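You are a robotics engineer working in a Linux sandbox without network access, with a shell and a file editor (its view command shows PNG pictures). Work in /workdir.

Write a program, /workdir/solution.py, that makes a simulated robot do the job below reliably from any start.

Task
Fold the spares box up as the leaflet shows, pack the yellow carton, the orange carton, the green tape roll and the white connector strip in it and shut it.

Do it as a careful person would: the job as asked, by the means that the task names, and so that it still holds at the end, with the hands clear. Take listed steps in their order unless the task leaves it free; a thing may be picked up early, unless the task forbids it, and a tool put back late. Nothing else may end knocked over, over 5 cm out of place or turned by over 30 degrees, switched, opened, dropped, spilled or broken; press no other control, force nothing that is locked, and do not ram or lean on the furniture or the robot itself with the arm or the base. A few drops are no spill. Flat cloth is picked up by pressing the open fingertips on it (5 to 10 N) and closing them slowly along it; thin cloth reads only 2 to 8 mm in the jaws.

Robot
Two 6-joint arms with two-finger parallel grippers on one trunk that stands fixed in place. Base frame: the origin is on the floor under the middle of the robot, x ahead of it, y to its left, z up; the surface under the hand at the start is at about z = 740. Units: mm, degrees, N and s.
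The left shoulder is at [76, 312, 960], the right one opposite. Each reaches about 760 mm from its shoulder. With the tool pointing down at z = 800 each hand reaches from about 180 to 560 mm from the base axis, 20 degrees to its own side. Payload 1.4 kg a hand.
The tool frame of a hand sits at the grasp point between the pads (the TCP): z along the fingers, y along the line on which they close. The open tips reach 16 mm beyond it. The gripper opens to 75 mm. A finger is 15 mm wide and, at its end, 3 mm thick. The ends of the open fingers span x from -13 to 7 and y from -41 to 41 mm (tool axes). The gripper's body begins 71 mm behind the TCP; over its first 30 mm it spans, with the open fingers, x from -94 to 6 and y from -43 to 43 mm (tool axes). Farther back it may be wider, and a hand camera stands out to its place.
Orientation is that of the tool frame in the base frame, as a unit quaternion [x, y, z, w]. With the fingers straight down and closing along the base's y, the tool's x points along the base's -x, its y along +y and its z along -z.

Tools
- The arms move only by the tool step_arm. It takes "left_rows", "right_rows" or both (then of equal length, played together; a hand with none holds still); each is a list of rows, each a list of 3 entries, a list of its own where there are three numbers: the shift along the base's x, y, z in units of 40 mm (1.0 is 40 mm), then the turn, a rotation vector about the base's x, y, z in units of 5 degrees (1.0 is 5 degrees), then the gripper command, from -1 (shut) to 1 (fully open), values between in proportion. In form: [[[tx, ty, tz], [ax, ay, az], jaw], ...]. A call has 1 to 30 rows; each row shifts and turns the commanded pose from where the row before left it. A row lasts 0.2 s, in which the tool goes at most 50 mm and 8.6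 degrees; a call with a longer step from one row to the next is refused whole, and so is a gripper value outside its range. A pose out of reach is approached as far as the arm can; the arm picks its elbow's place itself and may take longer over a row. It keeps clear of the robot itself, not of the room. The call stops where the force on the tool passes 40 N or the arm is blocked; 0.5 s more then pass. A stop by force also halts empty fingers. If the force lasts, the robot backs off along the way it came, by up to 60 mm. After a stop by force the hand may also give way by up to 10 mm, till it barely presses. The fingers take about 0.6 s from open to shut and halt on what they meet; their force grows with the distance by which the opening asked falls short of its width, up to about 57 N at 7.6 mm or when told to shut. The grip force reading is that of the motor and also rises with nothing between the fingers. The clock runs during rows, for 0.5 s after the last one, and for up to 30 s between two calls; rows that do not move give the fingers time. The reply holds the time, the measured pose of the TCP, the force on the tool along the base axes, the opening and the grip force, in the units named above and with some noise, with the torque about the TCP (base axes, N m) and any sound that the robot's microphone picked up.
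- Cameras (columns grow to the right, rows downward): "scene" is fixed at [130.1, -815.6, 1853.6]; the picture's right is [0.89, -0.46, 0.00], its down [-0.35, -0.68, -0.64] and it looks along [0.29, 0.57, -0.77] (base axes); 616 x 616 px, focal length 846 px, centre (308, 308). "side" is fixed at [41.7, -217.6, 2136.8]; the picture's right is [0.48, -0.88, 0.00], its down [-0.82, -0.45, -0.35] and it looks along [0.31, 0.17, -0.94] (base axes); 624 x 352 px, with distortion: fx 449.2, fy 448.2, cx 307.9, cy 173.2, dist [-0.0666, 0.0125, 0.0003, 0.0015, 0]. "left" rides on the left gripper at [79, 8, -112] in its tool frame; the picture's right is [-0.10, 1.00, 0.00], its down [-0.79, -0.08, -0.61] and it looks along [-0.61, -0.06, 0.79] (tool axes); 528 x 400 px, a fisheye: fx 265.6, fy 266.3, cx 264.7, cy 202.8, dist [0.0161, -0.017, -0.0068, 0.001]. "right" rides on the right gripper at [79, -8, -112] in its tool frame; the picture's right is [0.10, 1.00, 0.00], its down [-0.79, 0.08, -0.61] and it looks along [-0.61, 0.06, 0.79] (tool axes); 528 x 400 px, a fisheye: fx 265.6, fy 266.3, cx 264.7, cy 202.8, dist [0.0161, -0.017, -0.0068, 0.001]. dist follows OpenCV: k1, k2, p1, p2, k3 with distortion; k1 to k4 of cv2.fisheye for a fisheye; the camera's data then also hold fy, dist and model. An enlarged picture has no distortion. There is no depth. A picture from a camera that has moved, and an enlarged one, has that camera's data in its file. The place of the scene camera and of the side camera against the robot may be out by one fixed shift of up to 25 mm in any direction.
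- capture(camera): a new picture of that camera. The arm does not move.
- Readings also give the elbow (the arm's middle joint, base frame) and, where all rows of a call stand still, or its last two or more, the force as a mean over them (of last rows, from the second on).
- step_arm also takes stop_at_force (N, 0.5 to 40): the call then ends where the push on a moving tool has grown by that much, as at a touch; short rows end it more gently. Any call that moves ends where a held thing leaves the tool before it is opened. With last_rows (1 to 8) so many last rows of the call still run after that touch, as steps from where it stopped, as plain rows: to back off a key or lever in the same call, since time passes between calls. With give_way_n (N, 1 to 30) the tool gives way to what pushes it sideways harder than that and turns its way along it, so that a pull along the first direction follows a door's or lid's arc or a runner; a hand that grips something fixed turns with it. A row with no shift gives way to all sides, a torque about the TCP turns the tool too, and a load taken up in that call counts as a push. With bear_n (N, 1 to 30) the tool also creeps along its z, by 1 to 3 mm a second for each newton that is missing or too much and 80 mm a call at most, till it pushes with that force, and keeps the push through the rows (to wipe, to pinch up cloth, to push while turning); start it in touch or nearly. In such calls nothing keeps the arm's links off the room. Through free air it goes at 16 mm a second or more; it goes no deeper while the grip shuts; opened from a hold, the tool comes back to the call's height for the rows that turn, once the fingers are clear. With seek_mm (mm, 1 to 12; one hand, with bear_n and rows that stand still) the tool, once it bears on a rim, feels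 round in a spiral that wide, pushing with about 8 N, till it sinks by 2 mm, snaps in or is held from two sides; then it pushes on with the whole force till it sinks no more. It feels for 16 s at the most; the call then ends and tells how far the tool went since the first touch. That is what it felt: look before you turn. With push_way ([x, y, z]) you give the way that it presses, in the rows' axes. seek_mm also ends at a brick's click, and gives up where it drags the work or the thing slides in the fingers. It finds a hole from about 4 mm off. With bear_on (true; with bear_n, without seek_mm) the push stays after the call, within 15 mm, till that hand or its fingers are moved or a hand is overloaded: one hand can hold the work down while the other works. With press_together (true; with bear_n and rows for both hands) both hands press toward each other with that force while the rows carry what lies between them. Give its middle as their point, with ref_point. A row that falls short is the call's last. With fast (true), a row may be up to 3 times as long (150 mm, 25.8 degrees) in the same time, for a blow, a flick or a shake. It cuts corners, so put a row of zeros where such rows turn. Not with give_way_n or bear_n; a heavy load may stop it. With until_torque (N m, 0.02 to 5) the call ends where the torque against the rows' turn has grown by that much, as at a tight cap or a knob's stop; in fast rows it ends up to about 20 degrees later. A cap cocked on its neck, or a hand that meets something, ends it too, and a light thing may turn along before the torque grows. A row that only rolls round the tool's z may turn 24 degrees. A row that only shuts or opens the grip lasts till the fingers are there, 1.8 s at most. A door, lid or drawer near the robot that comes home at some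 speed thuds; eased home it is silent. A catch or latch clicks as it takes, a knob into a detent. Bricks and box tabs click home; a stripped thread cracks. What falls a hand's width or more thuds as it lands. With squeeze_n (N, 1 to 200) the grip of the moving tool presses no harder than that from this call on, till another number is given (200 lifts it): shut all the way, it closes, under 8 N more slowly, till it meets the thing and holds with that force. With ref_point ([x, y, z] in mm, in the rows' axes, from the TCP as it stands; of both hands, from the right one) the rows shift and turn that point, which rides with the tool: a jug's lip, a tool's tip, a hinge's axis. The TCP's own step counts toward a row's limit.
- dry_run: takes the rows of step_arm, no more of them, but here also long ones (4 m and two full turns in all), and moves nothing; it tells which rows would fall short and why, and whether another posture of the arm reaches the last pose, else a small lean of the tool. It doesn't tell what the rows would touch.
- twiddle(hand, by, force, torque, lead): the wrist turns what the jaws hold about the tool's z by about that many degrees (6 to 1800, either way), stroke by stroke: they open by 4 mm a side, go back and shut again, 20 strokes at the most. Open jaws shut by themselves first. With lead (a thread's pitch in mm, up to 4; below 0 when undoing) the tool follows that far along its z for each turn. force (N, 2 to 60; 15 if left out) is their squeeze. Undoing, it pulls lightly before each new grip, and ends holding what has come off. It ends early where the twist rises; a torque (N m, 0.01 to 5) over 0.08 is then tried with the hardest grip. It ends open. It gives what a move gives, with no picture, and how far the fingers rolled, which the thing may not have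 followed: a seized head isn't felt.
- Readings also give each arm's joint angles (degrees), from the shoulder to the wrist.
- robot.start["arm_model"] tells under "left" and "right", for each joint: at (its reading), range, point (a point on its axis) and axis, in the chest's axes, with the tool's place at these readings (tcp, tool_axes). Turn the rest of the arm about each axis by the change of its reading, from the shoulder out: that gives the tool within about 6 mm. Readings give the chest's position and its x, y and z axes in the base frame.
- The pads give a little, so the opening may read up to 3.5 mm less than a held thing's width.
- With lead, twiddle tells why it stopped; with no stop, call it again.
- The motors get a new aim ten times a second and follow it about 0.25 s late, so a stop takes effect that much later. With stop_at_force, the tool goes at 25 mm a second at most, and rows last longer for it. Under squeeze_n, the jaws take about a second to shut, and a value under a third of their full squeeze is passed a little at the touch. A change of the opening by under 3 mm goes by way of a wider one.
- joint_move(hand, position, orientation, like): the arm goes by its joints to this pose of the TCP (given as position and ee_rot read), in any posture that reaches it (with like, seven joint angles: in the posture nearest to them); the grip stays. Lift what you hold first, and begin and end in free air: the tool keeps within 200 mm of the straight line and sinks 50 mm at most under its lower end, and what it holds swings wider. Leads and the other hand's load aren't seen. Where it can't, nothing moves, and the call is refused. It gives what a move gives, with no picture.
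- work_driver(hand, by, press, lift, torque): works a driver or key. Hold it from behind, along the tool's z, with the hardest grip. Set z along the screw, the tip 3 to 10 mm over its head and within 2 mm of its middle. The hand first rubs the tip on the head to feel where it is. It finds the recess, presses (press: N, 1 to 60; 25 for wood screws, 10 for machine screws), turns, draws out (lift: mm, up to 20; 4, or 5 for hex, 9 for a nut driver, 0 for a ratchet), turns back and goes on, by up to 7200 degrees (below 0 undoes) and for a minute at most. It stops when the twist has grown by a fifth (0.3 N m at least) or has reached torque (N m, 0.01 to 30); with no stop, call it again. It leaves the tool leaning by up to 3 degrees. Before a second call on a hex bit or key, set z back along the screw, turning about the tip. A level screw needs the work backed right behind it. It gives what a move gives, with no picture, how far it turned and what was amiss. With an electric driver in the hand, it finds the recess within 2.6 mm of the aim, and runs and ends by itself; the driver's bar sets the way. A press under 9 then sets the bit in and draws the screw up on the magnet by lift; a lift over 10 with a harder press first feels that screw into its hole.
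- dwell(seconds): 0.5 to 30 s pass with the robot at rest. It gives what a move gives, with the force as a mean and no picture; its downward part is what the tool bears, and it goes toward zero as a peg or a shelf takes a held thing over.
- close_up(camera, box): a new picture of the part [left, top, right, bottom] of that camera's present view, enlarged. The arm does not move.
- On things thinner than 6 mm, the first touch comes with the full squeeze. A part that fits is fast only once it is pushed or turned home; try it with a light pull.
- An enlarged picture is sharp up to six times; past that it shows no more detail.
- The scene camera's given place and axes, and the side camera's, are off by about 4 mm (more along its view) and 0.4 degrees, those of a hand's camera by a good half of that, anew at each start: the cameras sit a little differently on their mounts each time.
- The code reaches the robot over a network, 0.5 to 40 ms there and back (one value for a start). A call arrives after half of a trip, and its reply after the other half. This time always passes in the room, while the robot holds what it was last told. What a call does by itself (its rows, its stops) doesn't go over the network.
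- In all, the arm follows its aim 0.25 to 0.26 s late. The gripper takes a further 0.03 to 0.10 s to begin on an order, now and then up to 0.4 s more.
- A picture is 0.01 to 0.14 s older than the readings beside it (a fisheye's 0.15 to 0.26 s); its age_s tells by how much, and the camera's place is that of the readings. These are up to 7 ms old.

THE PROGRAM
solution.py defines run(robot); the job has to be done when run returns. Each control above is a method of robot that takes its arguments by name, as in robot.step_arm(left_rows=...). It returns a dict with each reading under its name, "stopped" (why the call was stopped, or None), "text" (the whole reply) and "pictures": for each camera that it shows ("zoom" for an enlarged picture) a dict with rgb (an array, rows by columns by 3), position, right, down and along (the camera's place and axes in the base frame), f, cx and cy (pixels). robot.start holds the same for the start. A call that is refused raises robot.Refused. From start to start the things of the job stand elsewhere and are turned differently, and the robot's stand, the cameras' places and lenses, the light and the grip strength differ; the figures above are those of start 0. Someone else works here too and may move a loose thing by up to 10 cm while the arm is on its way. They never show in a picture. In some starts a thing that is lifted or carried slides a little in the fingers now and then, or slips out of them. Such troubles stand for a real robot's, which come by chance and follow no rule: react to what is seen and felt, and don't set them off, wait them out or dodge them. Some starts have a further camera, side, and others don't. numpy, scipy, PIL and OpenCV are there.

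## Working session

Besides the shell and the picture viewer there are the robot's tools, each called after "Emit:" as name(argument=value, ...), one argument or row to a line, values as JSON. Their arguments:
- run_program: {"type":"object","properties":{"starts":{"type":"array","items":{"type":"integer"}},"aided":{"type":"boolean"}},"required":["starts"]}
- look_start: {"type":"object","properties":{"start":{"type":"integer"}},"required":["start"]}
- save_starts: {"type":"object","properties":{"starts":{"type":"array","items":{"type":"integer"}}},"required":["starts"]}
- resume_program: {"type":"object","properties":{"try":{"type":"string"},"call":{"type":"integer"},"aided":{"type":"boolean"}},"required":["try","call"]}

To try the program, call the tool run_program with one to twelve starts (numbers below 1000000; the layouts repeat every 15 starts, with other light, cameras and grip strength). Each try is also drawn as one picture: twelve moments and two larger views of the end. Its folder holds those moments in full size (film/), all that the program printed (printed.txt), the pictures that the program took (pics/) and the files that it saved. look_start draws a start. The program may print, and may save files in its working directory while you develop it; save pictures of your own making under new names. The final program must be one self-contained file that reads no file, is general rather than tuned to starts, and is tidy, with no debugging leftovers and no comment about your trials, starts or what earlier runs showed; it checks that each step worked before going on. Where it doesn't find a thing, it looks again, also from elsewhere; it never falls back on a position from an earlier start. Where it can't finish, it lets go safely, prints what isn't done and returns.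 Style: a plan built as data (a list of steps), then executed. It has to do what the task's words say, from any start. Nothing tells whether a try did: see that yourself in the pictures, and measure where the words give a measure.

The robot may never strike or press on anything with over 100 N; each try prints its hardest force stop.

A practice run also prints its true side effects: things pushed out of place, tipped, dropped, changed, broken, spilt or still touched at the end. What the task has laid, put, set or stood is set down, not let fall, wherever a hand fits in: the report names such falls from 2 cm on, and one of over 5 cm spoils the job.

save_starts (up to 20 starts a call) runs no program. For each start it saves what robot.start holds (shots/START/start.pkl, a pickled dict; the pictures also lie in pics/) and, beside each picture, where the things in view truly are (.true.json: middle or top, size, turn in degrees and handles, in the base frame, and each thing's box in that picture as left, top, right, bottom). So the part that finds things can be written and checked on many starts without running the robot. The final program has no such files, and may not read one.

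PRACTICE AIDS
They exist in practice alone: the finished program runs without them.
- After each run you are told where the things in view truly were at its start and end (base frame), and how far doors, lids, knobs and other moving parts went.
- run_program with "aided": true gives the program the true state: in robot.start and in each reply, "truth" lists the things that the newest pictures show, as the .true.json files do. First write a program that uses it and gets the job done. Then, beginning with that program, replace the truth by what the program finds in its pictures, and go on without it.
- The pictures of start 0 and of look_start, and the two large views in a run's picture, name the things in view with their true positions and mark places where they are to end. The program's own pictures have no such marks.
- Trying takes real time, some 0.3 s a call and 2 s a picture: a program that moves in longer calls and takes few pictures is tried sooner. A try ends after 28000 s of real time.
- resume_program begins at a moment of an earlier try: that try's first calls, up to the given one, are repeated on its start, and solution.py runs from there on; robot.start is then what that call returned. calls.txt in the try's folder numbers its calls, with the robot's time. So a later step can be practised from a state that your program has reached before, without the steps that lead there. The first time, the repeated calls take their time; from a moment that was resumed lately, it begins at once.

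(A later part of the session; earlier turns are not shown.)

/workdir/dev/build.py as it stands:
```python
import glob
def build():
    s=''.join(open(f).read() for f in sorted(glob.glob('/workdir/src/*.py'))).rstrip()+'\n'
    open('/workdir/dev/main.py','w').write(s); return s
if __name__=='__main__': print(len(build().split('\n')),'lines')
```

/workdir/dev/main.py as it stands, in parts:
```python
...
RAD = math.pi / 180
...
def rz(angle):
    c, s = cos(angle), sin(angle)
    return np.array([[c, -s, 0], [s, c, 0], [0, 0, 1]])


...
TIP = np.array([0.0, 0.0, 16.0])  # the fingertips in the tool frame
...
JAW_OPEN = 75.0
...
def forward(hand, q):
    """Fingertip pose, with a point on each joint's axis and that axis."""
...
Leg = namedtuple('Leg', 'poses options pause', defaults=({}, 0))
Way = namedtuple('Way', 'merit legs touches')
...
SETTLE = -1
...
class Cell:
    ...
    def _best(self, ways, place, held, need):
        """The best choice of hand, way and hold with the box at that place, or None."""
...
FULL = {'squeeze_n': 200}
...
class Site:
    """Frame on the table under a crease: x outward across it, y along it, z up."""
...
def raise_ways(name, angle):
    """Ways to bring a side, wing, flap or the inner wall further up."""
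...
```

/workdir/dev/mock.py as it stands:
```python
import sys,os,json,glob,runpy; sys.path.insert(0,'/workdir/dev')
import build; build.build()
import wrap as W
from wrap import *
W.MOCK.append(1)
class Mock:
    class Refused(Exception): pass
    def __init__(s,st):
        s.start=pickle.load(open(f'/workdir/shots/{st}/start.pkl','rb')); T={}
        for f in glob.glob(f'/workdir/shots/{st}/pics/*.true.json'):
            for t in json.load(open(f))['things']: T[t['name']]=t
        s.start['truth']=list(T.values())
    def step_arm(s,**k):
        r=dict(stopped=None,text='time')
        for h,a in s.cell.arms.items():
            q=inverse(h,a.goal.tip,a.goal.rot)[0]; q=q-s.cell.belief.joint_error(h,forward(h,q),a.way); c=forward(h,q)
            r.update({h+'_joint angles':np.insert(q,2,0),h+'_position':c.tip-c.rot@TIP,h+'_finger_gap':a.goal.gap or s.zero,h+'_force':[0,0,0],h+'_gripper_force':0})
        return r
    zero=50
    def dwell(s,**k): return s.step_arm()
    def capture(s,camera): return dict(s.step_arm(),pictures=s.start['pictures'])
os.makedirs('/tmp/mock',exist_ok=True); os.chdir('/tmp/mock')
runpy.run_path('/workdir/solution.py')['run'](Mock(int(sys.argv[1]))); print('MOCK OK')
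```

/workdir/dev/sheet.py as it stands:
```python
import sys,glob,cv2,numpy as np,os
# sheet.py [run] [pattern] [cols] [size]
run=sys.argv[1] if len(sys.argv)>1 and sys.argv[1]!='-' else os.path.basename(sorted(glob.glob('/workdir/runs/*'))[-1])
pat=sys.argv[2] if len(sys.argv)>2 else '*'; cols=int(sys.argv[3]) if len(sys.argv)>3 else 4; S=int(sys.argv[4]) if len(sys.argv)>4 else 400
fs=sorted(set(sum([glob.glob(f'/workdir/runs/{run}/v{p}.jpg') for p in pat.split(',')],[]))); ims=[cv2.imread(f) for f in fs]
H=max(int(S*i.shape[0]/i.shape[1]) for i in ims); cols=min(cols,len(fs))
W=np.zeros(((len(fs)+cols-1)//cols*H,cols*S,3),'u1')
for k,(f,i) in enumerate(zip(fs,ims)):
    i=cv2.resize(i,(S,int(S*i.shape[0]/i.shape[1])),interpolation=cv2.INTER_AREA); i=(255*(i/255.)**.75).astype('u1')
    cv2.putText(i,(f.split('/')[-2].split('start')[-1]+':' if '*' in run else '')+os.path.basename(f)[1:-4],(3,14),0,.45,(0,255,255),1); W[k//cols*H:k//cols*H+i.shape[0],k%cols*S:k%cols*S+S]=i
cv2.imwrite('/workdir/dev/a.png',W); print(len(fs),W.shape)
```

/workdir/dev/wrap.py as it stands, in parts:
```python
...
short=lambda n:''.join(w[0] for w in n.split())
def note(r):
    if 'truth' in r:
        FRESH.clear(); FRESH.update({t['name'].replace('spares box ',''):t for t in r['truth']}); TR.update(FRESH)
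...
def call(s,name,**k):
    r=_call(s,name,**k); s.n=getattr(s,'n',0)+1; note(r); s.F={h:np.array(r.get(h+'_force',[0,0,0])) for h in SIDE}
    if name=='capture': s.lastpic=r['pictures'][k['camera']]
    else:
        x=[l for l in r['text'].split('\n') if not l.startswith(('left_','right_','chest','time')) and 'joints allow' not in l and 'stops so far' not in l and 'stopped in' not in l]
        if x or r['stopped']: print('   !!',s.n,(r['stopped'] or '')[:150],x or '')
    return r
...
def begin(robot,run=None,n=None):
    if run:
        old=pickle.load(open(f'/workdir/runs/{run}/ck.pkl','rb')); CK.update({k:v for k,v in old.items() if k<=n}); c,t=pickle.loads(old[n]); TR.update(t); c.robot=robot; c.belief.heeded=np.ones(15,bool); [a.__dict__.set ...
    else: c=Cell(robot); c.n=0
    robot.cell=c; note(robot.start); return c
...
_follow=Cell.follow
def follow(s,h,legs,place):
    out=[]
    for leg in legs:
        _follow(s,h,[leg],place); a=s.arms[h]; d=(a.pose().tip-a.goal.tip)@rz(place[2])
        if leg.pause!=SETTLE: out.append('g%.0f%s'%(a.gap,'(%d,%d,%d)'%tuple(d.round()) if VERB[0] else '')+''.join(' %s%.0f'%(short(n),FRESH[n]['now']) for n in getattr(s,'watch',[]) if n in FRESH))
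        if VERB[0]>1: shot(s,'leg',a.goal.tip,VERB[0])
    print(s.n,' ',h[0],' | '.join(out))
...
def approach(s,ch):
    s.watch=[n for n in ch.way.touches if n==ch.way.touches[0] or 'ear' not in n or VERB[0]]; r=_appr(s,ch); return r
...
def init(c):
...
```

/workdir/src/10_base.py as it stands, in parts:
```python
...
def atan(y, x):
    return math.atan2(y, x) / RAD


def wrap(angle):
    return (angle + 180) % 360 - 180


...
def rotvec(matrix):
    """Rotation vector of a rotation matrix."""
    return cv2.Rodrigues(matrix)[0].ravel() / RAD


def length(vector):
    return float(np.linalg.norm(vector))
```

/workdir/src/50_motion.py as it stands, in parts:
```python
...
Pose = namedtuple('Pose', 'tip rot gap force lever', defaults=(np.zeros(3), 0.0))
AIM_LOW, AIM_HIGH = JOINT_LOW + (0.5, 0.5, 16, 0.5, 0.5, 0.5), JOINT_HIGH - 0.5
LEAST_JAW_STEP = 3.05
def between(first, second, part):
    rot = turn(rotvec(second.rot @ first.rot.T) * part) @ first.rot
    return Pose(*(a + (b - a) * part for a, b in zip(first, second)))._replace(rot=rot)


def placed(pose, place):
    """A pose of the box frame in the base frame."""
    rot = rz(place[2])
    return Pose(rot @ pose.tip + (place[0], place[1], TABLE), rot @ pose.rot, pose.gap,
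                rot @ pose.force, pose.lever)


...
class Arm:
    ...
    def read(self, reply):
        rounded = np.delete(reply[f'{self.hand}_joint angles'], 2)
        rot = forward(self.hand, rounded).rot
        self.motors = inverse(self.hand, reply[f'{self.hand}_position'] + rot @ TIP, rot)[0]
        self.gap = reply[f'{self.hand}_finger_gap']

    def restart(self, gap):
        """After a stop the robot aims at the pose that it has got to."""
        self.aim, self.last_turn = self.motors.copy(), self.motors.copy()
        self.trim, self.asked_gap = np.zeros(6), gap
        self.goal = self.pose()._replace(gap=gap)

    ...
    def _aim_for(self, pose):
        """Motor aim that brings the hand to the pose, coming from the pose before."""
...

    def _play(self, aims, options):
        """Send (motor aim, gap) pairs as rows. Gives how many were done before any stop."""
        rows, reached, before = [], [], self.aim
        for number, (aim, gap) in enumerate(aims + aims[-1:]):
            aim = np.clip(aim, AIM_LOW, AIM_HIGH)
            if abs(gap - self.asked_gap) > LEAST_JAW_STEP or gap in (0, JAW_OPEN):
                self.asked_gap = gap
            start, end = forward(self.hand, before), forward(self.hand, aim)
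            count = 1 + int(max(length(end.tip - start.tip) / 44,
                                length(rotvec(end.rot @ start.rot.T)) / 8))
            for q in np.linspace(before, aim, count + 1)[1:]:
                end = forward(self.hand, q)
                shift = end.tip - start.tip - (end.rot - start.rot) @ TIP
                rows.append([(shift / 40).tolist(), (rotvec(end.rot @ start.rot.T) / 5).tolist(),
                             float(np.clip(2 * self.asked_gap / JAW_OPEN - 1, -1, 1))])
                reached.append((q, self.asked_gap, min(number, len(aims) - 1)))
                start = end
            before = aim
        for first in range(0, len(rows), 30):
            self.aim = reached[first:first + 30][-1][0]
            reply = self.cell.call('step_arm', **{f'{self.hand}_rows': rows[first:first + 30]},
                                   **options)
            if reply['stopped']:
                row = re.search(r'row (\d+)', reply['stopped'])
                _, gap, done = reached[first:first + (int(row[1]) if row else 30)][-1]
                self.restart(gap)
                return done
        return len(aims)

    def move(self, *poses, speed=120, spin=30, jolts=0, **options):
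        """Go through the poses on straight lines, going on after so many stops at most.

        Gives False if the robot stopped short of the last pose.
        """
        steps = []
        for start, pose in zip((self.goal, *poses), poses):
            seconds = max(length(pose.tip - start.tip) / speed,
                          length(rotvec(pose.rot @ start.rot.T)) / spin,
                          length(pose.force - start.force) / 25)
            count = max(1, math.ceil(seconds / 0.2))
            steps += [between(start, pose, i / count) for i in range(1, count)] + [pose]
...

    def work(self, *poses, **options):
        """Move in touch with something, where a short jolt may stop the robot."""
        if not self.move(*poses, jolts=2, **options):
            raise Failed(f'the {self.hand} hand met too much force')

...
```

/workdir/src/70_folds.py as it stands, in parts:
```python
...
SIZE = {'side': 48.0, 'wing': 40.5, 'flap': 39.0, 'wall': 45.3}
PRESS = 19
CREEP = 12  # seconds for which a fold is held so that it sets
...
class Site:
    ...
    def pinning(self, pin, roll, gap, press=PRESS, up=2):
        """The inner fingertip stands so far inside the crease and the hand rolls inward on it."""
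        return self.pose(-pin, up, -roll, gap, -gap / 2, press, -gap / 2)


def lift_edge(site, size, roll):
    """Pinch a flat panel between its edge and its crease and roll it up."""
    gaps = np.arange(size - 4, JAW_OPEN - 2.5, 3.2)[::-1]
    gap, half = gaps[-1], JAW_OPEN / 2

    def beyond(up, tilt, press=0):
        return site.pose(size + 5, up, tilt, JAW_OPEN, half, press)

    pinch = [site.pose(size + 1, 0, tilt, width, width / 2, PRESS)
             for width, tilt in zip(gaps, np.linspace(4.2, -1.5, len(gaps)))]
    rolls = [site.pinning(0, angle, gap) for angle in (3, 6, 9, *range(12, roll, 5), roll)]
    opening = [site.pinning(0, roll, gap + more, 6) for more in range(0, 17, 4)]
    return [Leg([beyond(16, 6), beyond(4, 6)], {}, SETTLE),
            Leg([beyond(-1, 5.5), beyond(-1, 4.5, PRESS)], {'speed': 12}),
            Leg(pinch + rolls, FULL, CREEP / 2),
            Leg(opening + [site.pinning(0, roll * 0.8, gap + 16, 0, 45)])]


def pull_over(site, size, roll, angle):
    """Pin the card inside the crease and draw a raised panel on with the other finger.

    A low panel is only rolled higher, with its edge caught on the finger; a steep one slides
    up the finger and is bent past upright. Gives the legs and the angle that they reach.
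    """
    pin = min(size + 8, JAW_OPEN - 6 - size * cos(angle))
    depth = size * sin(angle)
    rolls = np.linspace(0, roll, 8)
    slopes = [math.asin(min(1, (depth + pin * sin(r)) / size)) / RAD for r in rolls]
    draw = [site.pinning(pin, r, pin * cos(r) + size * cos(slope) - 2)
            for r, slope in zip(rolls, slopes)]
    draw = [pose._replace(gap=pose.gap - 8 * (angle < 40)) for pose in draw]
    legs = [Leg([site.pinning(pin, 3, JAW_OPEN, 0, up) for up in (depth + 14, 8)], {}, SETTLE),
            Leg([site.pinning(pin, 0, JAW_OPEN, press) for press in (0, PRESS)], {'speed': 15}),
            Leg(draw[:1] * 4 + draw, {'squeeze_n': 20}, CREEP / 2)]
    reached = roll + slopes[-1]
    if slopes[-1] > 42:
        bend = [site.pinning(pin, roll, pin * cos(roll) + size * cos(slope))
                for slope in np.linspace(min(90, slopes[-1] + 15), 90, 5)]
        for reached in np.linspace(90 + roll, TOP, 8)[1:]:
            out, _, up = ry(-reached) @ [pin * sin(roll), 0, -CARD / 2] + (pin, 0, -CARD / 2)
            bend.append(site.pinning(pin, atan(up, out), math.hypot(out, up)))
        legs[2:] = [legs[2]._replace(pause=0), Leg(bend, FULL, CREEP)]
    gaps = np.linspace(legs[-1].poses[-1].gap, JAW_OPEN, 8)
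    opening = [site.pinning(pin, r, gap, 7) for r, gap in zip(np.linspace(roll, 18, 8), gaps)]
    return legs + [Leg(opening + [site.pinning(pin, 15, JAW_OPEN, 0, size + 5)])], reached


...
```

View /workdir/runs/046_start14/film.png

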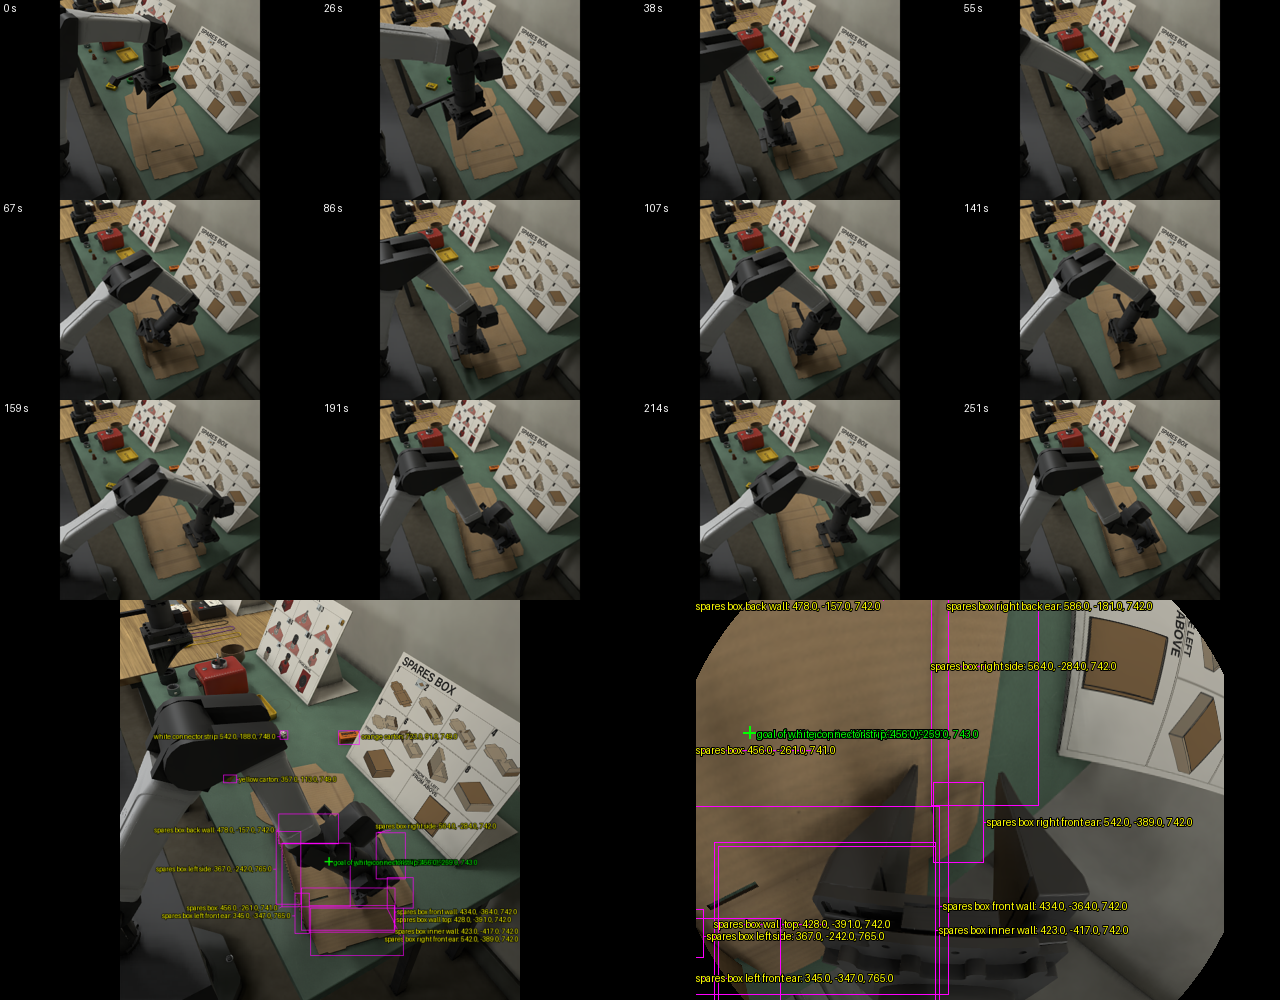

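```bash
cd /workdir && python3 - <<'EOF'
p='src/50_motion.py'; s=open(p).read()
i=s.index("    def _play(self"); j=s.index("    def work(self")
s=s[:i]+'''    def _play(self, aims, options):
        """Send (motor aim, gap) pairs as rows. Gives how many were done before any stop."""
        rows, reached, before = [], [], self.aim
        for number, (aim, gap) in enumerate(aims + aims[-1:]):
            aim = np.clip(aim, AIM_LOW, AIM_HIGH)
            if abs(gap - self.asked_gap) > LEAST_JAW_STEP or gap in (0, JAW_OPEN):
                self.asked_gap = gap
            start, end = forward(self.hand, before), forward(self.hand, aim)
            count = 1 + int(max(length(end.tip - start.tip) / 44,
                                length(rotvec(end.rot @ start.rot.T)) / 8))
            for q in np.linspace(before, aim, count + 1)[1:]:
                end = forward(self.hand, q)
                shift = end.tip - start.tip - (end.rot - start.rot) @ TIP
                rows.append([(shift / 40).tolist(), (rotvec(end.rot @ start.rot.T) / 5).tolist(),
                             float(np.clip(2 * self.asked_gap / JAW_OPEN - 1, -1, 1))])
                reached.append((q, self.asked_gap, min(number, len(aims) - 1)))
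                start = end
            before = aim
        for first in range(0, len(rows), 30):
            self.aim = reached[first:first + 30][-1][0]
            reply = self.cell.call('step_arm', **{f'{self.hand}_rows': rows[first:first + 30]},
                                   **options)
            if reply['stopped']:
                row = re.search(r'row (\\d+)', reply['stopped'])
                _, gap, done = reached[first:first + (int(row[1]) if row else 30)][-1]
                self.restart(gap)
                return done
        return len(aims)

    def _steps(self, poses, speed, spin):
        """The way from the present goal through the poses, one pose for each row."""
        steps = []
        for start, pose in zip((self.goal, *poses), poses):
            seconds = max(length(pose.tip - start.tip) / speed,
                          length(rotvec(pose.rot @ start.rot.T)) / spin,
                          length(pose.force - start.force) / 25)
            count = max(1, math.ceil(seconds / 0.2 - 1e-6))
            steps += [between(start, pose, i / count) for i in range(1, count)] + [pose]
        return steps

    def move(self, *poses, speed=120, spin=30, jolts=0, **options):
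        """Go through the poses on straight lines, going on after so many stops at most.

        The robot takes a wrist that bends far within one call for a blocked arm, so the load
        is raised over several calls. Gives False if the robot stopped short of the last pose.
        """
        while poses and jolts >= 0:
            poses = self._steps(poses, speed, spin)
            bends = [np.cross(pose.force, pose.rot[:, 2]) for pose in (self.goal, *poses)]
            count = next((i for i in range(1, len(poses)) if length(bends[i + 1] - bends[0]) > 5),
                         len(poses))
            aims = [(self._aim_for(pose), pose.gap) for pose in poses[:count]]
            self.goal = poses[count - 1]
            done = self._play(aims, options)
            jolts -= done < count
            poses = poses[done:]
        return not poses

'''+s[j:]
s=s.replace("jolts=2, **options","jolts=3, **options")
open(p,'w').write(s)
p='dev/wrap.py'; s=open(p).read()
s=s.replace("(r['stopped'] or '')[:150]","(r['stopped'] or '').replace('stopped in ','').replace(' hand)',')').split(';')[0].split('(the read')[0].replace('the force on the tool passed its limit at','force')[:70]").replace("note(r); s.F=","note(r); s.last=r if name!='capture' and name!='close_up' else None; s.last and s.last.pop('pictures',0); s.F=")
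open(p,'w').write(s)
EOF
cat > solution.py <<'EOF'
import sys
sys.path.insert(0,'/workdir/dev')
from wrap import *
def run(robot):
  c=begin(robot,'046_start14',61); B=c.belief; a=c.arms['right']
  try:
    for n in ('right side','inner wall'):
      ch=c._best(raise_ways(n,0),B.place,False,5); c.approach(ch); pl=B.place; L=ch.way.legs
      c.follow('right',L[:2],pl); S=Site(n,1); out=rz(pl[2])@S.axes[:,0]; o=placed(Pose(S.origin,np.eye(3),0),pl).tip
      P=L[2].poses
      for i in [0,2,4,5,6,7,8,9,10,11,13]:
        if i: a.work(*[placed(p,pl) for p in P[k:i]],**FULL)
        k=i; p=a.pose(); y=p.rot[:,1]*np.sign(p.rot[:,1]@out); t=p.tip+y*a.gap/2-o
        print(i,'gap %.1f/%.1f gf %.0f out %.1f up %.1f tilt %.1f pitch %.1f'%(a.gap,a.goal.gap,c.last['right_gripper_force'],t@out,t[2],-math.asin(y[2])/RAD,math.asin(p.rot[2,0])/RAD),c.F['right'].round(),FRESH.get(n,{}).get('now'),FRESH.get('spares box',{}).get('centre'))
        if not MOCK and i in (0,5,7,9,11): cv2.imwrite('v%04d_z%d.jpg'%(c.n,i),c.call('close_up',camera='right',box=[180,130,350,258])['pictures']['zoom']['rgb'][...,::-1])
      a.work(placed(P[k-1]._replace(force=np.zeros(3)),pl),placed(L[0].poses[0],pl))
  finally: end()
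EOF
python3 dev/mock.py 14 2>&1| tail -2
```

```text
13 gap 41.3/41.3 gf 0 out 40.8 up 8.4 tilt -9.0 pitch -0.0 [0 0 0] None [443.0, -263.0, 741.0]
MOCK OK
```

Emit:
resume_program(
  try="046_start14",
  call=61,
  aided=true,
)

```text
start 14: the program ran to its end; ended at 196 s after 47 calls; force stops 1, the hardest at 40 N; side effects: none; picture: runs/047_start14/film.png
truly, at the start (base frame, mm): spares box middle [443.0, -263.0, 741.0], turned -14.0 degrees; yellow carton middle [357.0, 113.0, 749.0], turned 131.0 degrees; spares box inside top [443.0, -261.0, 743.0], turned -14.0 degrees; orange carton middle [723.0, 91.0, 749.0], turned -16.0 degrees; green tape roll middle [465.0, 114.0, 749.0], turned 155.0 degrees; white connector strip middle [542.0, 188.0, 748.0], turned -163.0 degrees; brass thumb nut middle [355.0, 515.0, 747.0], turned -90.0 degrees; spares box left side middle [335.0, -236.0, 741.0], turned to 0.0 degrees (shut 90.0, open 0.0); rusty burr middle [355.0, 425.0, 755.0], turned -90.0 degrees; ring burr middle [355.0, 590.0, 752.0], turned -90.0 degrees; coffee grinder middle [495.0, 515.0, 808.0], turned -90.0 degrees; spares box left back ear middle [361.0, -134.0, 741.0], turned to 0.0 degrees (shut 90.0, open 0.0); spares box back wall middle [468.0, -160.0, 741.0], turned to -0.0 degrees (shut 90.0, open 0.0); spares box left front ear middle [309.0, -341.0, 741.0], turned to -0.0 degrees (shut 90.0, open 0.0); spares box front wall middle [417.0, -366.0, 741.0], turned to -0.0 degrees (shut 90.0, open 0.0); new burr middle [400.0, 355.0, 755.0], turned -90.0 degrees
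truly, at the end (base frame, mm): spares box middle [450.0, -259.0, 742.0], turned -14.0 degrees; yellow carton middle [357.0, 113.0, 749.0], turned 131.0 degrees; spares box inside top [450.0, -258.0, 743.0], turned -14.0 degrees; orange carton middle [723.0, 91.0, 749.0], turned -16.0 degrees; green tape roll middle [465.0, 114.0, 749.0], turned 155.0 degrees; white connector strip middle [542.0, 188.0, 748.0], turned -163.0 degrees; spares box inner wall middle [412.0, -415.0, 742.0], turned to 0.0 degrees (shut 90.0, open 0.0); spares box wall top middle [419.0, -389.0, 741.0], turned to 0.0 degrees (shut 90.0, open 0.0); spares box front wall middle [425.0, -362.0, 742.0], turned to -0.0 degrees (shut 90.0, open 0.0); spares box left front ear middle [336.0, -343.0, 765.0], turned to -0.8 degrees (shut 90.0, open 0.0); spares box right front ear middle [532.0, -390.0, 742.0], turned to 0.4 degrees (shut 90.0, open 0.0); spares box left side middle [362.0, -238.0, 765.0], turned to 80.5 degrees (shut 90.0, open 0.0); spares box right side middle [557.0, -285.0, 742.0], turned to 0.2 degrees (shut 90.0, open 0.0); rusty burr middle [355.0, 425.0, 755.0], turned -90.0 degrees; new burr middle [400.0, 355.0, 755.0], turned -90.0 degrees; spares box back wall middle [475.0, -156.0, 742.0], turned to -0.0 degrees (shut 90.0, open 0.0)
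truly, parts that move: spares box left side turns from 90 (shut) to 0 (open) degrees: 0 at the start, 0 to 136.6 on the way, 80.5 at the end; spares box left back ear turns from 90 (shut) to 0 (open) degrees: 0 at the start, -4.3 to 0.1 on the way, -0.9 at the end; spares box back wall turns from 90 (shut) to 0 (open) degrees: -0 at the start, -0 to 0.1 on the way, -0 at the end; spares box left front ear turns from 90 (shut) to 0 (open) degrees: -0 at the start, -4.4 to 0.1 on the way, -0.8 at the end; spares box front wall turns from 90 (shut) to 0 (open) degrees: -0 at the start, -1.2 to 0.7 on the way, -0 at the end; spares box wall top turns from 90 (shut) to 0 (open) degrees: -0 at the start, -0 to 1.7 on the way, 0 at the end; spares box inner wall turns from 90 (shut) to 0 (open) degrees: 0 at the start, -0.1 to 11 on the way, 0 at the end; spares box right side turns from 90 (shut) to 0 (open) degrees: 0 at the start, 0 to 2.4 on the way, 0.2 at the end
41.0]
5 gap 58.0/56.8 gf 8 out 43.8 up -3.7 tilt 2.3 pitch -0.9 [ 8. -2. 18.] 2.0 [452.0, -267.0, 741.0]
   !! 73  ['2.93 times; it has an f, cx and cy of its own']
6 gap 55.3/53.6 gf 8 out 42.8 up -3.3 tilt 1.8 pitch -1.0 [ 9. -2. 19.] 2.4 [451.0, -267.0, 741.0]
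   !! 75 row 2 (right): force 40 N  
7 gap 50.0/50.4 gf 0 out 41.4 up -4.9 tilt 1.8 pitch 0.0 [-1.  1. 24.] 1.1 [449.0, -266.0, 742.0]
   !! 77  ['2.93 times; it has an f, cx and cy of its own']
8 gap 47.4/47.2 gf 0 out 38.7 up -4.0 tilt 1.8 pitch 0.0 [ 9. -2. 18.] 1.1 [449.0, -266.0, 742.0]
9 gap 46.5/44.0 gf 14 out 37.9 up -4.1 tilt 1.8 pitch 0.0 [ 7. -3. 18.] 1.2 [449.0, -266.0, 742.0]
   !! 80  ['2.93 times; it has an f, cx and cy of its own']
10 gap 43.8/44.0 gf 0 out 36.5 up -0.8 tilt -1.2 pitch 0.6 [ 7. -1. 16.] 0.3 [449.0, -266.0, 742.0]
11 gap 43.9/44.0 gf 0 out 36.0 up 1.5 tilt -4.2 pitch 0.7 [ 7. -2. 16.] 0.3 [449.0, -266.0, 742.0]
   !! 83  ['2.93 times; it has an f, cx and cy of its own']
13 gap 43.9/44.0 gf 0 out 34.0 up 5.0 tilt -10.0 pitch -0.8 [ 4. -2. 17.] 0.3 [449.0, -266.0, 742.0]
92   r g75 iw-0
0 gap 75.0/75.0 gf 0 out 53.1 up -4.9 tilt 2.4 pitch -0.0 [ 3. -2. 25.] -0.0 [449.0, -265.0, 741.0]
   !! 93  ['2.93 times; it has an f, cx and cy of its own']
2 gap 67.8/66.9 gf 3 out 48.8 up -3.6 tilt 2.3 pitch -1.0 [ 5. -3. 17.] -0.0 [448.0, -268.0, 741.0]
4 gap 63.4/60.5 gf 14 out 46.6 up -3.3 tilt 2.2 pitch -1.0 [ 3. -3. 16.] -0.1 [448.0, -269.0, 741.0]
5 gap 59.1/57.3 gf 11 out 45.6 up -3.0 tilt 1.9 pitch -1.2 [ 4. -5. 18.] 0.3 [448.0, -268.0, 742.0]
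   !! 97  ['2.93 times; it has an f, cx and cy of its own']
6 gap 56.0/54.1 gf 12 out 45.6 up -3.2 tilt 1.4 pitch -1.1 [-0. -2. 26.] 0.8 [448.0, -268.0, 742.0]
7 gap 54.7/50.9 gf 23 out 45.4 up -3.1 tilt 1.2 pitch -1.1 [-3. -3. 26.] 0.7 [448.0, -268.0, 741.0]
   !! 100  ['2.93 times; it has an f, cx and cy of its own']
8 gap 47.9/47.7 gf 3 out 43.4 up -2.3 tilt 0.4 pitch -1.0 [-2. -2. 27.] 1.3 [449.0, -266.0, 742.0]
9 gap 47.6/44.5 gf 16 out 43.1 up -2.3 tilt 0.4 pitch -1.1 [-2. -2. 27.] 1.3 [449.0, -266.0, 742.0]
   !! 103  ['2.93 times; it has an f, cx and cy of its own']
10 gap 43.3/41.3 gf 11 out 42.5 up -2.1 tilt -0.0 pitch -1.0 [-3. -2. 26.] 3.1 [449.0, -265.0, 742.0]
11 gap 43.2/41.3 gf 10 out 42.2 up 1.5 tilt -4.0 pitch -1.9 [ 6. -3. 17.] 6.3 [449.0, -265.0, 742.0]
   !! 106  ['2.93 times; it has an f, cx and cy of its own']
13 gap 43.1/41.3 gf 10 out 41.3 up 6.0 tilt -9.6 pitch -2.0 [ 6. -4. 17.] 11.0 [449.0, -265.0, 741.0]
```

```bash
cd /workdir && head -5 runs/047_start14/printed.txt | cut -c1-120 && sed -i "s/if name=='capture': s.lastpic=r\['pictures'\]\[k\['camera'\]\]/if name in('capture','close_up'): s.lastpic=r['pictures'].get(k['camera'])/" dev/wrap.py && python3 dev/sheet.py 047_start14 '*_z0,*_z5,*_z9' 3 480
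```

```text
68   r g74 rs0
0 gap 74.2/75.0 gf 0 out 49.0 up -5.3 tilt 4.7 pitch -0.7 [ 4. -1. 18.] 0.0 [452.0, -267.0, 741.0]
   !! 69  ['2.93 times; it has an f, cx and cy of its own']
2 gap 65.7/66.4 gf 0 out 48.6 up -4.9 tilt 3.1 pitch -0.7 [10. -2. 17.] 0.0 [452.0, -267.0, 741.0]
4 gap 61.5/60.0 gf 12 out 44.8 up -4.3 tilt 2.9 pitch -0.7 [ 8. -1. 17.] 0.7 [453.0, -267.0, 741.0]
6 (960, 1440, 3)
```

View /workdir/dev/a.png

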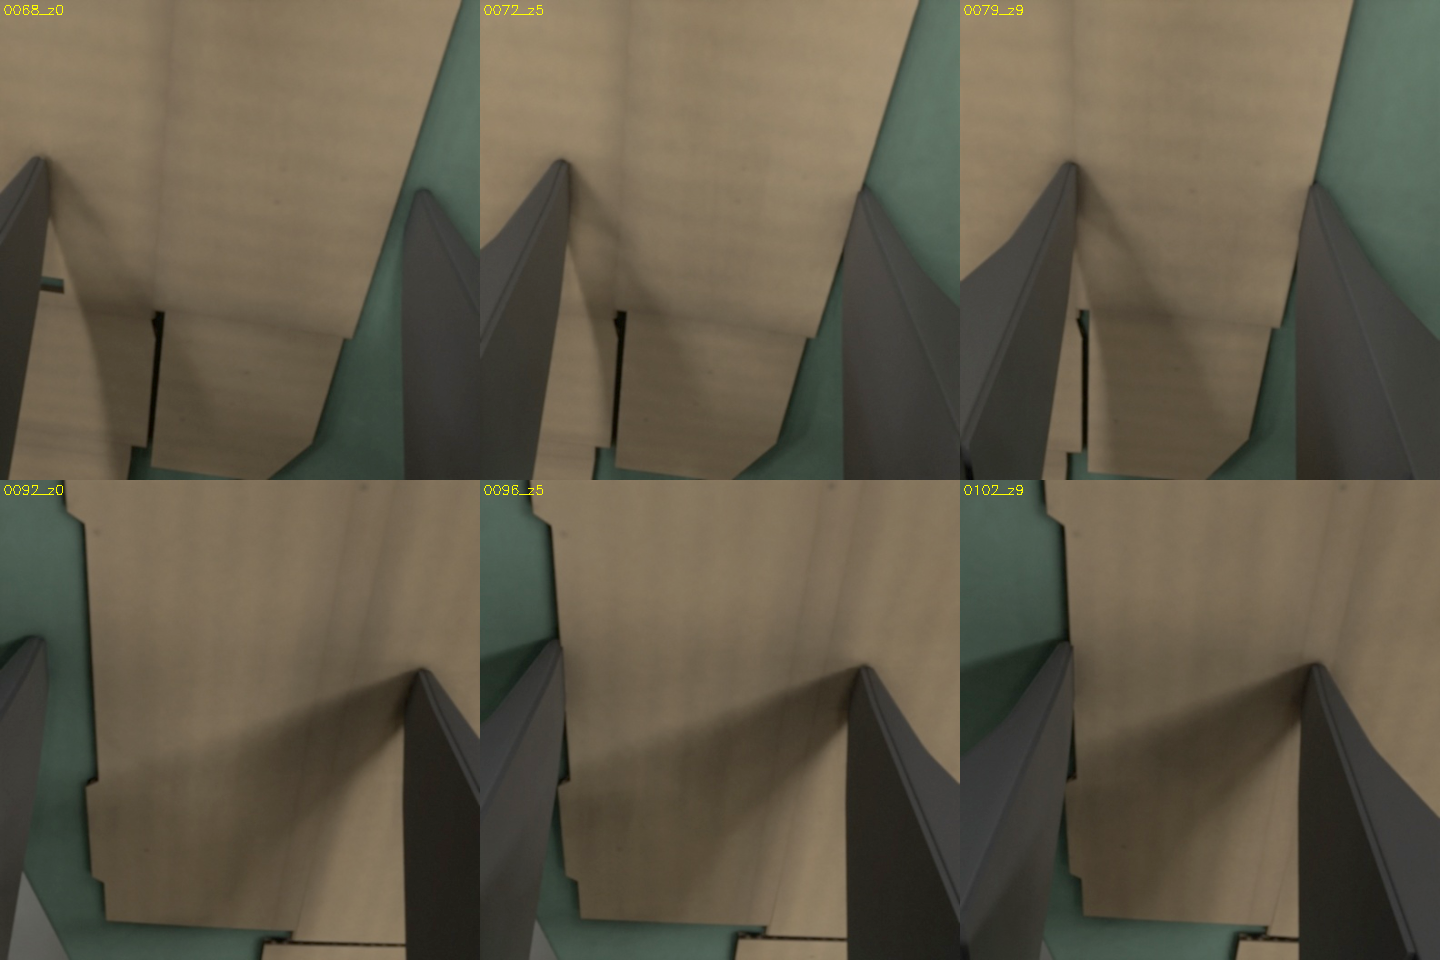

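```bash
cd /workdir && python3 - <<'EOF'
p='src/70_folds.py'; s=open(p).read()
i=s.index("def lift_edge("); j=s.index("def pull_over(")
s=s[:i]+'''def lift_edge(site, size, roll):
    """Pinch a flat panel between its edge and its crease and roll it up.

    The outer fingertip stays on the table until the inner one has slid to the crease.
    """
    def beyond(out, up, tilt, gap=JAW_OPEN, press=0):
        return site.pose(size + out, up, tilt, gap, gap / 2, press)

    gaps = np.arange(size + 2, JAW_OPEN - 2.5, 3.2)[::-1]
    slide = [beyond(np.interp(gap, (60, JAW_OPEN), (-1, 4)), -1,
                    np.interp(gap, (50, 60, JAW_OPEN), (4.5, 2.8, 3.5)), gap, 13) for gap in gaps]
    pinch = [beyond(-1, -1, tilt, size + 1, press)
             for tilt, press in ((4.2, 14), (3.6, 16), (3, 18), (2, PRESS), (0.5, PRESS))]
    pinch += [site.pinning(0, angle, size - 2) for angle in (2, 5, 8, *range(12, roll, 5), roll)]
    opening = [site.pinning(0, roll, size + more, 6) for more in range(-2, 15, 4)]
    return [Leg([beyond(5, 16, 5), beyond(5, 4, 5)], {}, SETTLE),
            Leg([beyond(5, -1, 4.5), beyond(5, -1, 3.8, press=13)] + slide, {'speed': 12, **FULL}),
            Leg([pose._replace(gap=size - 12) for pose in pinch], {'squeeze_n': 16}, CREEP / 2),
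            Leg(opening + [site.pinning(0, roll * 0.8, size + 14, 0, 45)])]


'''+s[j:]
open(p,'w').write(s)
EOF
cat > solution.py <<'EOF'
import sys
sys.path.insert(0,'/workdir/dev')
from wrap import *
import wrap as W
def run(robot):
  c=begin(robot); B=c.belief
  try:
    init(c); c.obstacles=np.array([[*TR[n]['centre'],32] for n in TR if any(k in n for k in ('carton','tape','strip'))])
    for n in ('left side','right side','inner wall','left lid wing','right lid wing','lid flap'):
      L=SIZE[n.split()[-1]]; out=[]
      for al in (0,14,-14):
        ways=[Way(0,lift_edge(Site(n,f,al*(3 if 'side' in n else 1)),L,16),[n]) for f in (1,-1)]
        ch=c._best(ways,B.place,False,5)
        if not ch: continue
        c.approach(ch); pl=B.place; G=ch.way.legs; a=c.arms[ch.hand]
        W._follow(c,ch.hand,G[:2]+[G[2]._replace(pause=0)],pl); out.append('%s g%.0f f%.0f %s'%(ch.hand[0],a.gap-L,c.last[ch.hand+'_gripper_force'],FRESH.get(n,{}).get('now')))
        W._follow(c,ch.hand,[Leg(G[2].poses[::-1]),Leg([G[1].poses[-1]._replace(force=np.zeros(3))]*2+[G[0].poses[1],G[0].poses[0]])],pl); out[-1]+='>%s'%FRESH.get(n,{}).get('now')
      print(short(n),' | '.join(out))
  finally: end()
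EOF
python3 dev/mock.py 14 2>&1| tail -2
```

```text
lf 
MOCK OK
```

Emit:
run_program(
  starts=[10,13,14],
  aided=true,
)

```text
start 10: the program ran to its end; ended at 273 s after 152 calls; force stops 1, the hardest at 40 N; side effects: none; picture: runs/048_start10/film.png
truly, at the start (base frame, mm): spares box middle [406.0, -265.0, 741.0], turned -2.0 degrees; yellow carton middle [363.0, 164.0, 749.0], turned -159.0 degrees; spares box inside top [406.0, -264.0, 743.0], turned -2.0 degrees; orange carton middle [494.0, 104.0, 749.0], turned -81.0 degrees; green tape roll middle [266.0, -46.0, 749.0], turned -94.0 degrees; white connector strip middle [290.0, 187.0, 748.0], turned -113.0 degrees; coffee grinder middle [445.0, 465.0, 808.0], turned -90.0 degrees; ring burr middle [305.0, 540.0, 752.0], turned -90.0 degrees; brass thumb nut middle [305.0, 465.0, 747.0], turned -90.0 degrees; spares box left back ear middle [299.0, -156.0, 741.0], turned to 0.0 degrees (shut 90.0, open 0.0); rusty burr middle [305.0, 375.0, 755.0], turned -90.0 degrees; hopper lid middle [420.0, 625.0, 754.0], turned -90.0 degrees; spares box left lid wing middle [313.0, -52.0, 741.0], turned to 0.0 degrees (shut 90.0, open 0.0); spares box back wall middle [409.0, -160.0, 741.0], turned to -0.0 degrees (shut 90.0, open 0.0); spares box left side middle [295.0, -261.0, 741.0], turned to 0.0 degrees (shut 90.0, open 0.0); spares box lid middle [413.0, -59.0, 741.0], turned to 0.0 degrees (shut 90.0, open 0.0)
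truly, at the end (base frame, mm): spares box middle [391.0, -261.0, 742.0], turned -5.0 degrees; yellow carton middle [363.0, 164.0, 749.0], turned -159.0 degrees; spares box inside top [391.0, -259.0, 743.0], turned -5.0 degrees; orange carton middle [494.0, 104.0, 749.0], turned -81.0 degrees; green tape roll middle [256.0, -43.0, 749.0], turned -93.0 degrees; white connector strip middle [290.0, 187.0, 748.0], turned -113.0 degrees; spares box lid flap middle [416.0, 40.0, 744.0], turned to 7.9 degrees (shut 90.0, open 0.0); spares box lid middle [408.0, -56.0, 741.0], turned to -0.0 degrees (shut 90.0, open 0.0); spares box right lid wing middle [508.0, -61.0, 742.0], turned to 0.4 degrees (shut 90.0, open 0.0); spares box left lid wing middle [308.0, -44.0, 742.0], turned to 0.3 degrees (shut 90.0, open 0.0); spares box back wall middle [399.0, -156.0, 741.0], turned to 0.0 degrees (shut 90.0, open 0.0); spares box right back ear middle [509.0, -165.0, 744.0], turned to 0.1 degrees (shut 90.0, open 0.0); spares box left back ear middle [289.0, -147.0, 742.0], turned to 0.7 degrees (shut 90.0, open 0.0); spares box left front ear middle [272.0, -359.0, 742.0], turned to 0.4 degrees (shut 90.0, open 0.0); spares box left side middle [280.0, -252.0, 742.0], turned to 0.1 degrees (shut 90.0, open 0.0); spares box front wall middle [382.0, -367.0, 742.0], turned to 0.1 degrees (shut 90.0, open 0.0)
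truly, parts that move: spares box left back ear turns from 90 (shut) to 0 (open) degrees: 0 at the start, 0 to 1.2 on the way, 0.7 at the end; spares box left lid wing turns from 90 (shut) to 0 (open) degrees: 0 at the start, 0 to 0.3 on the way, 0.3 at the end; spares box back wall turns from 90 (shut) to 0 (open) degrees: -0 at the start, -0.1 to 0.5 on the way, 0 at the end; spares box left side turns from 90 (shut) to 0 (open) degrees: 0 at the start, -0.2 to 0.4 on the way, 0.1 at the end; spares box lid turns from 90 (shut) to 0 (open) degrees: 0 at the start, -0.6 to 0 on the way, -0 at the end; spares box front wall turns from 90 (shut) to 0 (open) degrees: -0 at the start, -0.4 to 0.5 on the way, 0.1 at the end; spares box wall top turns from 90 (shut) to 0 (open) degrees: -0 at the start, -1.7 to 4 on the way, -1.3 at the end; spares box left front ear turns from 90 (shut) to 0 (open) degrees: -0 at the start, -0 to 0.5 on the way, 0.4 at the end
10 init 405,-264,-2 /406,-265,-2 t0  [301. 342.]
   !! 28 row 12 (right): force 40 N  
ls r g-12 f0 0.0>-0.1 | r g-9 f0 0.1>-0.1 | r g-12 f0 0.0>-0.2
rs r g-8 f14 19.5>3.4 | r g-7 f15 23.7>5.1 | r g-5 f11 25.4>6.4
iw r g-7 f14 16.4>1.2 | r g-5 f15 17.8>2.7 | r g-5 f17 18.5>3.6
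llw 
rlw 
lf l g-3 f11 21.5>4.0 | l g-3 f14 26.1>6.6 | l g-3 f11 27.3>7.9

start 13: the program ran to its end; ended at 238 s after 131 calls; force stops 0; side effects: none; picture: runs/048_start13/film.png
truly, at the start (base frame, mm): spares box middle [417.0, -60.0, 741.0], turned -160.0 degrees; yellow carton middle [424.0, 275.0, 749.0], turned 62.0 degrees; spares box inside top [417.0, -62.0, 743.0], turned -160.0 degrees; orange carton middle [338.0, 176.0, 749.0], turned 48.0 degrees; green tape roll middle [539.0, 280.0, 749.0], turned -80.0 degrees; white connector strip middle [645.0, 115.0, 748.0], turned 134.0 degrees; rusty burr middle [355.0, 525.0, 755.0], turned -90.0 degrees; brass thumb nut middle [355.0, 615.0, 747.0], turned -90.0 degrees; ring burr middle [355.0, 690.0, 752.0], turned -90.0 degrees; spares box right side middle [313.0, -98.0, 741.0], turned to 0.0 degrees (shut 90.0, open 0.0); spares box right front ear middle [276.0, 3.0, 741.0], turned to -0.0 degrees (shut 90.0, open 0.0); new burr middle [400.0, 455.0, 755.0], turned -90.0 degrees; coffee grinder middle [495.0, 615.0, 808.0], turned -90.0 degrees; spares box front wall middle [380.0, 39.0, 741.0], turned to -0.0 degrees (shut 90.0, open 0.0); spares box right back ear middle [349.0, -197.0, 741.0], turned to 0.0 degrees (shut 90.0, open 0.0); spares box wall top middle [371.0, 65.0, 741.0], turned to -0.0 degrees (shut 90.0, open 0.0)
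truly, at the end (base frame, mm): spares box middle [435.0, -46.0, 742.0], turned -158.0 degrees; yellow carton middle [424.0, 275.0, 749.0], turned 62.0 degrees; spares box inside top [436.0, -48.0, 743.0], turned -158.0 degrees; orange carton middle [338.0, 176.0, 749.0], turned 48.0 degrees; green tape roll middle [539.0, 280.0, 749.0], turned -80.0 degrees; white connector strip middle [645.0, 115.0, 748.0], turned 134.0 degrees; spares box lid flap middle [547.0, -327.0, 743.0], turned to 3.5 degrees (shut 90.0, open 0.0); spares box lid middle [512.0, -238.0, 742.0], turned to -0.1 degrees (shut 90.0, open 0.0); spares box right lid wing middle [420.0, -278.0, 744.0], turned to 7.6 degrees (shut 90.0, open 0.0); spares box left lid wing middle [606.0, -203.0, 742.0], turned to 0.3 degrees (shut 90.0, open 0.0); spares box back wall middle [475.0, -144.0, 742.0], turned to 0.1 degrees (shut 90.0, open 0.0); spares box right back ear middle [372.0, -185.0, 744.0], turned to 0.0 degrees (shut 90.0, open 0.0); spares box left back ear middle [577.0, -103.0, 742.0], turned to 0.2 degrees (shut 90.0, open 0.0); new burr middle [400.0, 455.0, 755.0], turned -90.0 degrees; rusty burr middle [355.0, 525.0, 755.0], turned -90.0 degrees; spares box right side middle [333.0, -87.0, 744.0], turned to 6.4 degrees (shut 90.0, open 0.0)
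truly, parts that move: spares box right side turns from 90 (shut) to 0 (open) degrees: 0 at the start, 0 to 25.1 on the way, 6.4 at the end; spares box right front ear turns from 90 (shut) to 0 (open) degrees: -0 at the start, -0 to 0.1 on the way, 0.1 at the end; spares box front wall turns from 90 (shut) to 0 (open) degrees: -0 at the start, -0.3 to 0.4 on the way, -0.3 at the end; spares box right back ear turns from 90 (shut) to 0 (open) degrees: 0 at the start, 0 to 0.1 on the way, 0 at the end; spares box wall top turns from 90 (shut) to 0 (open) degrees: -0 at the start, -1.3 to 3.5 on the way, -1.2 at the end; spares box back wall turns from 90 (shut) to 0 (open) degrees: -0 at the start, -0.1 to 0.6 on the way, 0.1 at the end; spares box left side turns from 90 (shut) to 0 (open) degrees: 0 at the start, 0 to 0.2 on the way, 0.2 at the end; spares box left back ear turns from 90 (shut) to 0 (open) degrees: 0 at the start, 0 to 0.2 on the way, 0.2 at the end
10 init 414,-59,-160 /417,-60,-160 t0  [262. 284.]
ls 
rs r g-6 f13 19.5>3.4 | r g-5 f13 23.4>5.0 | r g-6 f14 25.1>5.9
iw l g-9 f0 0.9>0.7 | l g-6 f13 17.2>1.5 | l g-5 f14 18.5>3.0
llw 
rlw r g-4 f14 20.1>3.9 | r g-4 f14 25.1>5.6 | r g-4 f15 27.4>7.6
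lf r g-3 f15 19.8>3.5

start 14: the program ran to its end; ended at 255 s after 141 calls; force stops 0; side effects: none; picture: runs/048_start14/film.png
truly, at the start (base frame, mm): spares box middle [443.0, -263.0, 741.0], turned -14.0 degrees; yellow carton middle [357.0, 113.0, 749.0], turned 131.0 degrees; spares box inside top [443.0, -261.0, 743.0], turned -14.0 degrees; orange carton middle [723.0, 91.0, 749.0], turned -16.0 degrees; green tape roll middle [465.0, 114.0, 749.0], turned 155.0 degrees; white connector strip middle [542.0, 188.0, 748.0], turned -163.0 degrees; brass thumb nut middle [355.0, 515.0, 747.0], turned -90.0 degrees; spares box left side middle [335.0, -236.0, 741.0], turned to 0.0 degrees (shut 90.0, open 0.0); rusty burr middle [355.0, 425.0, 755.0], turned -90.0 degrees; ring burr middle [355.0, 590.0, 752.0], turned -90.0 degrees; coffee grinder middle [495.0, 515.0, 808.0], turned -90.0 degrees; spares box left back ear middle [361.0, -134.0, 741.0], turned to 0.0 degrees (shut 90.0, open 0.0); spares box back wall middle [468.0, -160.0, 741.0], turned to -0.0 degrees (shut 90.0, open 0.0); spares box left front ear middle [309.0, -341.0, 741.0], turned to -0.0 degrees (shut 90.0, open 0.0); spares box front wall middle [417.0, -366.0, 741.0], turned to -0.0 degrees (shut 90.0, open 0.0); new burr middle [400.0, 355.0, 755.0], turned -90.0 degrees
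truly, at the end (base frame, mm): spares box middle [437.0, -254.0, 742.0], turned -20.0 degrees; yellow carton middle [357.0, 113.0, 749.0], turned 131.0 degrees; spares box inside top [438.0, -252.0, 743.0], turned -20.0 degrees; orange carton middle [723.0, 91.0, 749.0], turned -16.0 degrees; green tape roll middle [465.0, 114.0, 749.0], turned 155.0 degrees; white connector strip middle [542.0, 188.0, 748.0], turned -163.0 degrees; spares box left lid wing middle [414.0, -23.0, 743.0], turned to 6.0 degrees (shut 90.0, open 0.0); spares box left back ear middle [369.0, -117.0, 743.0], turned to 0.3 degrees (shut 90.0, open 0.0); spares box lid middle [507.0, -60.0, 741.0], turned to 0.1 degrees (shut 90.0, open 0.0); spares box back wall middle [473.0, -154.0, 742.0], turned to -0.1 degrees (shut 90.0, open 0.0); spares box lid flap middle [540.0, 31.0, 742.0], turned to 0.3 degrees (shut 90.0, open 0.0); spares box right lid wing middle [603.0, -91.0, 742.0], turned to 0.5 degrees (shut 90.0, open 0.0); spares box left side middle [333.0, -216.0, 743.0], turned to 3.8 degrees (shut 90.0, open 0.0); spares box right back ear middle [577.0, -192.0, 744.0], turned to 0.2 degrees (shut 90.0, open 0.0); rusty burr middle [355.0, 425.0, 755.0], turned -90.0 degrees; new burr middle [400.0, 355.0, 755.0], turned -90.0 degrees
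truly, parts that move: spares box left side turns from 90 (shut) to 0 (open) degrees: 0 at the start, -0.1 to 19.9 on the way, 3.8 at the end; spares box left back ear turns from 90 (shut) to 0 (open) degrees: 0 at the start, 0 to 0.3 on the way, 0.3 at the end; spares box back wall turns from 90 (shut) to 0 (open) degrees: -0 at the start, -0.1 to 0.4 on the way, -0.1 at the end; spares box left front ear turns from 90 (shut) to 0 (open) degrees: -0 at the start, -0 to 0.5 on the way, 0.3 at the end; spares box front wall turns from 90 (shut) to 0 (open) degrees: -0 at the start, -0.2 to 0.5 on the way, -0.2 at the end; spares box wall top turns from 90 (shut) to 0 (open) degrees: -0 at the start, -1.3 to 3.3 on the way, -1.3 at the end; spares box inner wall turns from 90 (shut) to 0 (open) degrees: 0 at the start, -0.2 to 17.6 on the way, 2.3 at the end; spares box right side turns from 90 (shut) to 0 (open) degrees: 0 at the start, 0 to 25.1 on the way, 6.4 at the end
10 init 444,-264,-15 /443,-263,-14 t0  [292. 302.]
ls r g-12 f0 0.0>-0.1 | r g-12 f0 0.1>-0.1 | r g-6 f16 19.9>3.6
rs r g-6 f15 20.0>3.6 | r g-6 f16 24.3>5.2 | r g-7 f15 25.1>6.2
iw r g-6 f13 15.9>0.9 | r g-5 f16 16.8>1.8 | r g-6 f10 17.6>2.3
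llw r g-4 f10 20.6>4.0 | r g-4 f17 25.4>6.0
rlw 
lf
```

```bash
cd /workdir && python3 - <<'EOF'
p='src/70_folds.py'; s=open(p).read()
i=s.index("    gaps = np.arange(size + 2, JAW"); j=s.index("    pinch += [site.pinning")
s=s[:i]+'''    gaps = np.arange(size + 3, JAW_OPEN - 2.5, 3.2)[::-1]
    slide = [beyond(np.interp(gap, (62, JAW_OPEN), (-4, 5)), -1, atan(CARD, gap), gap, 13)
             for gap in gaps]
    pinch = [beyond(-4, -1, tilt, size + 1, press) for tilt, press in ((3, 15), (2, 17), (0.5, PRESS))]
'''+s[j:]
s=s.replace("Leg([beyond(5, 16, 5), beyond(5, 4, 5)], {}, SETTLE)","Leg([beyond(5, 16, 4), beyond(5, 4, 4)], {}, SETTLE)").replace("beyond(5, -1, 4.5), beyond(5, -1, 3.8, press=13)","beyond(5, -1, 3.5), beyond(5, -1, 2.5, press=13)")
open(p,'w').write(s)
EOF
python3 - <<'EOF'
s=open('/workdir/solution.py').read()
s=s.replace("; out[-1]+=","; S=Site(n,1); d=S.axes[:,0]*-12; P=[p._replace(tip=p.tip+d) for p in (G[0].poses[0],G[0].poses[1],G[1].poses[1],G[0].poses[1],G[0].poses[0])]; W._follow(c,ch.hand,[Leg(P,{'speed':20})],pl); out[-1]+=")
open('/workdir/solution.py','w').write(s)
EOF
python3 dev/mock.py 14 2>&1| tail -1
```

```text
MOCK OK
```

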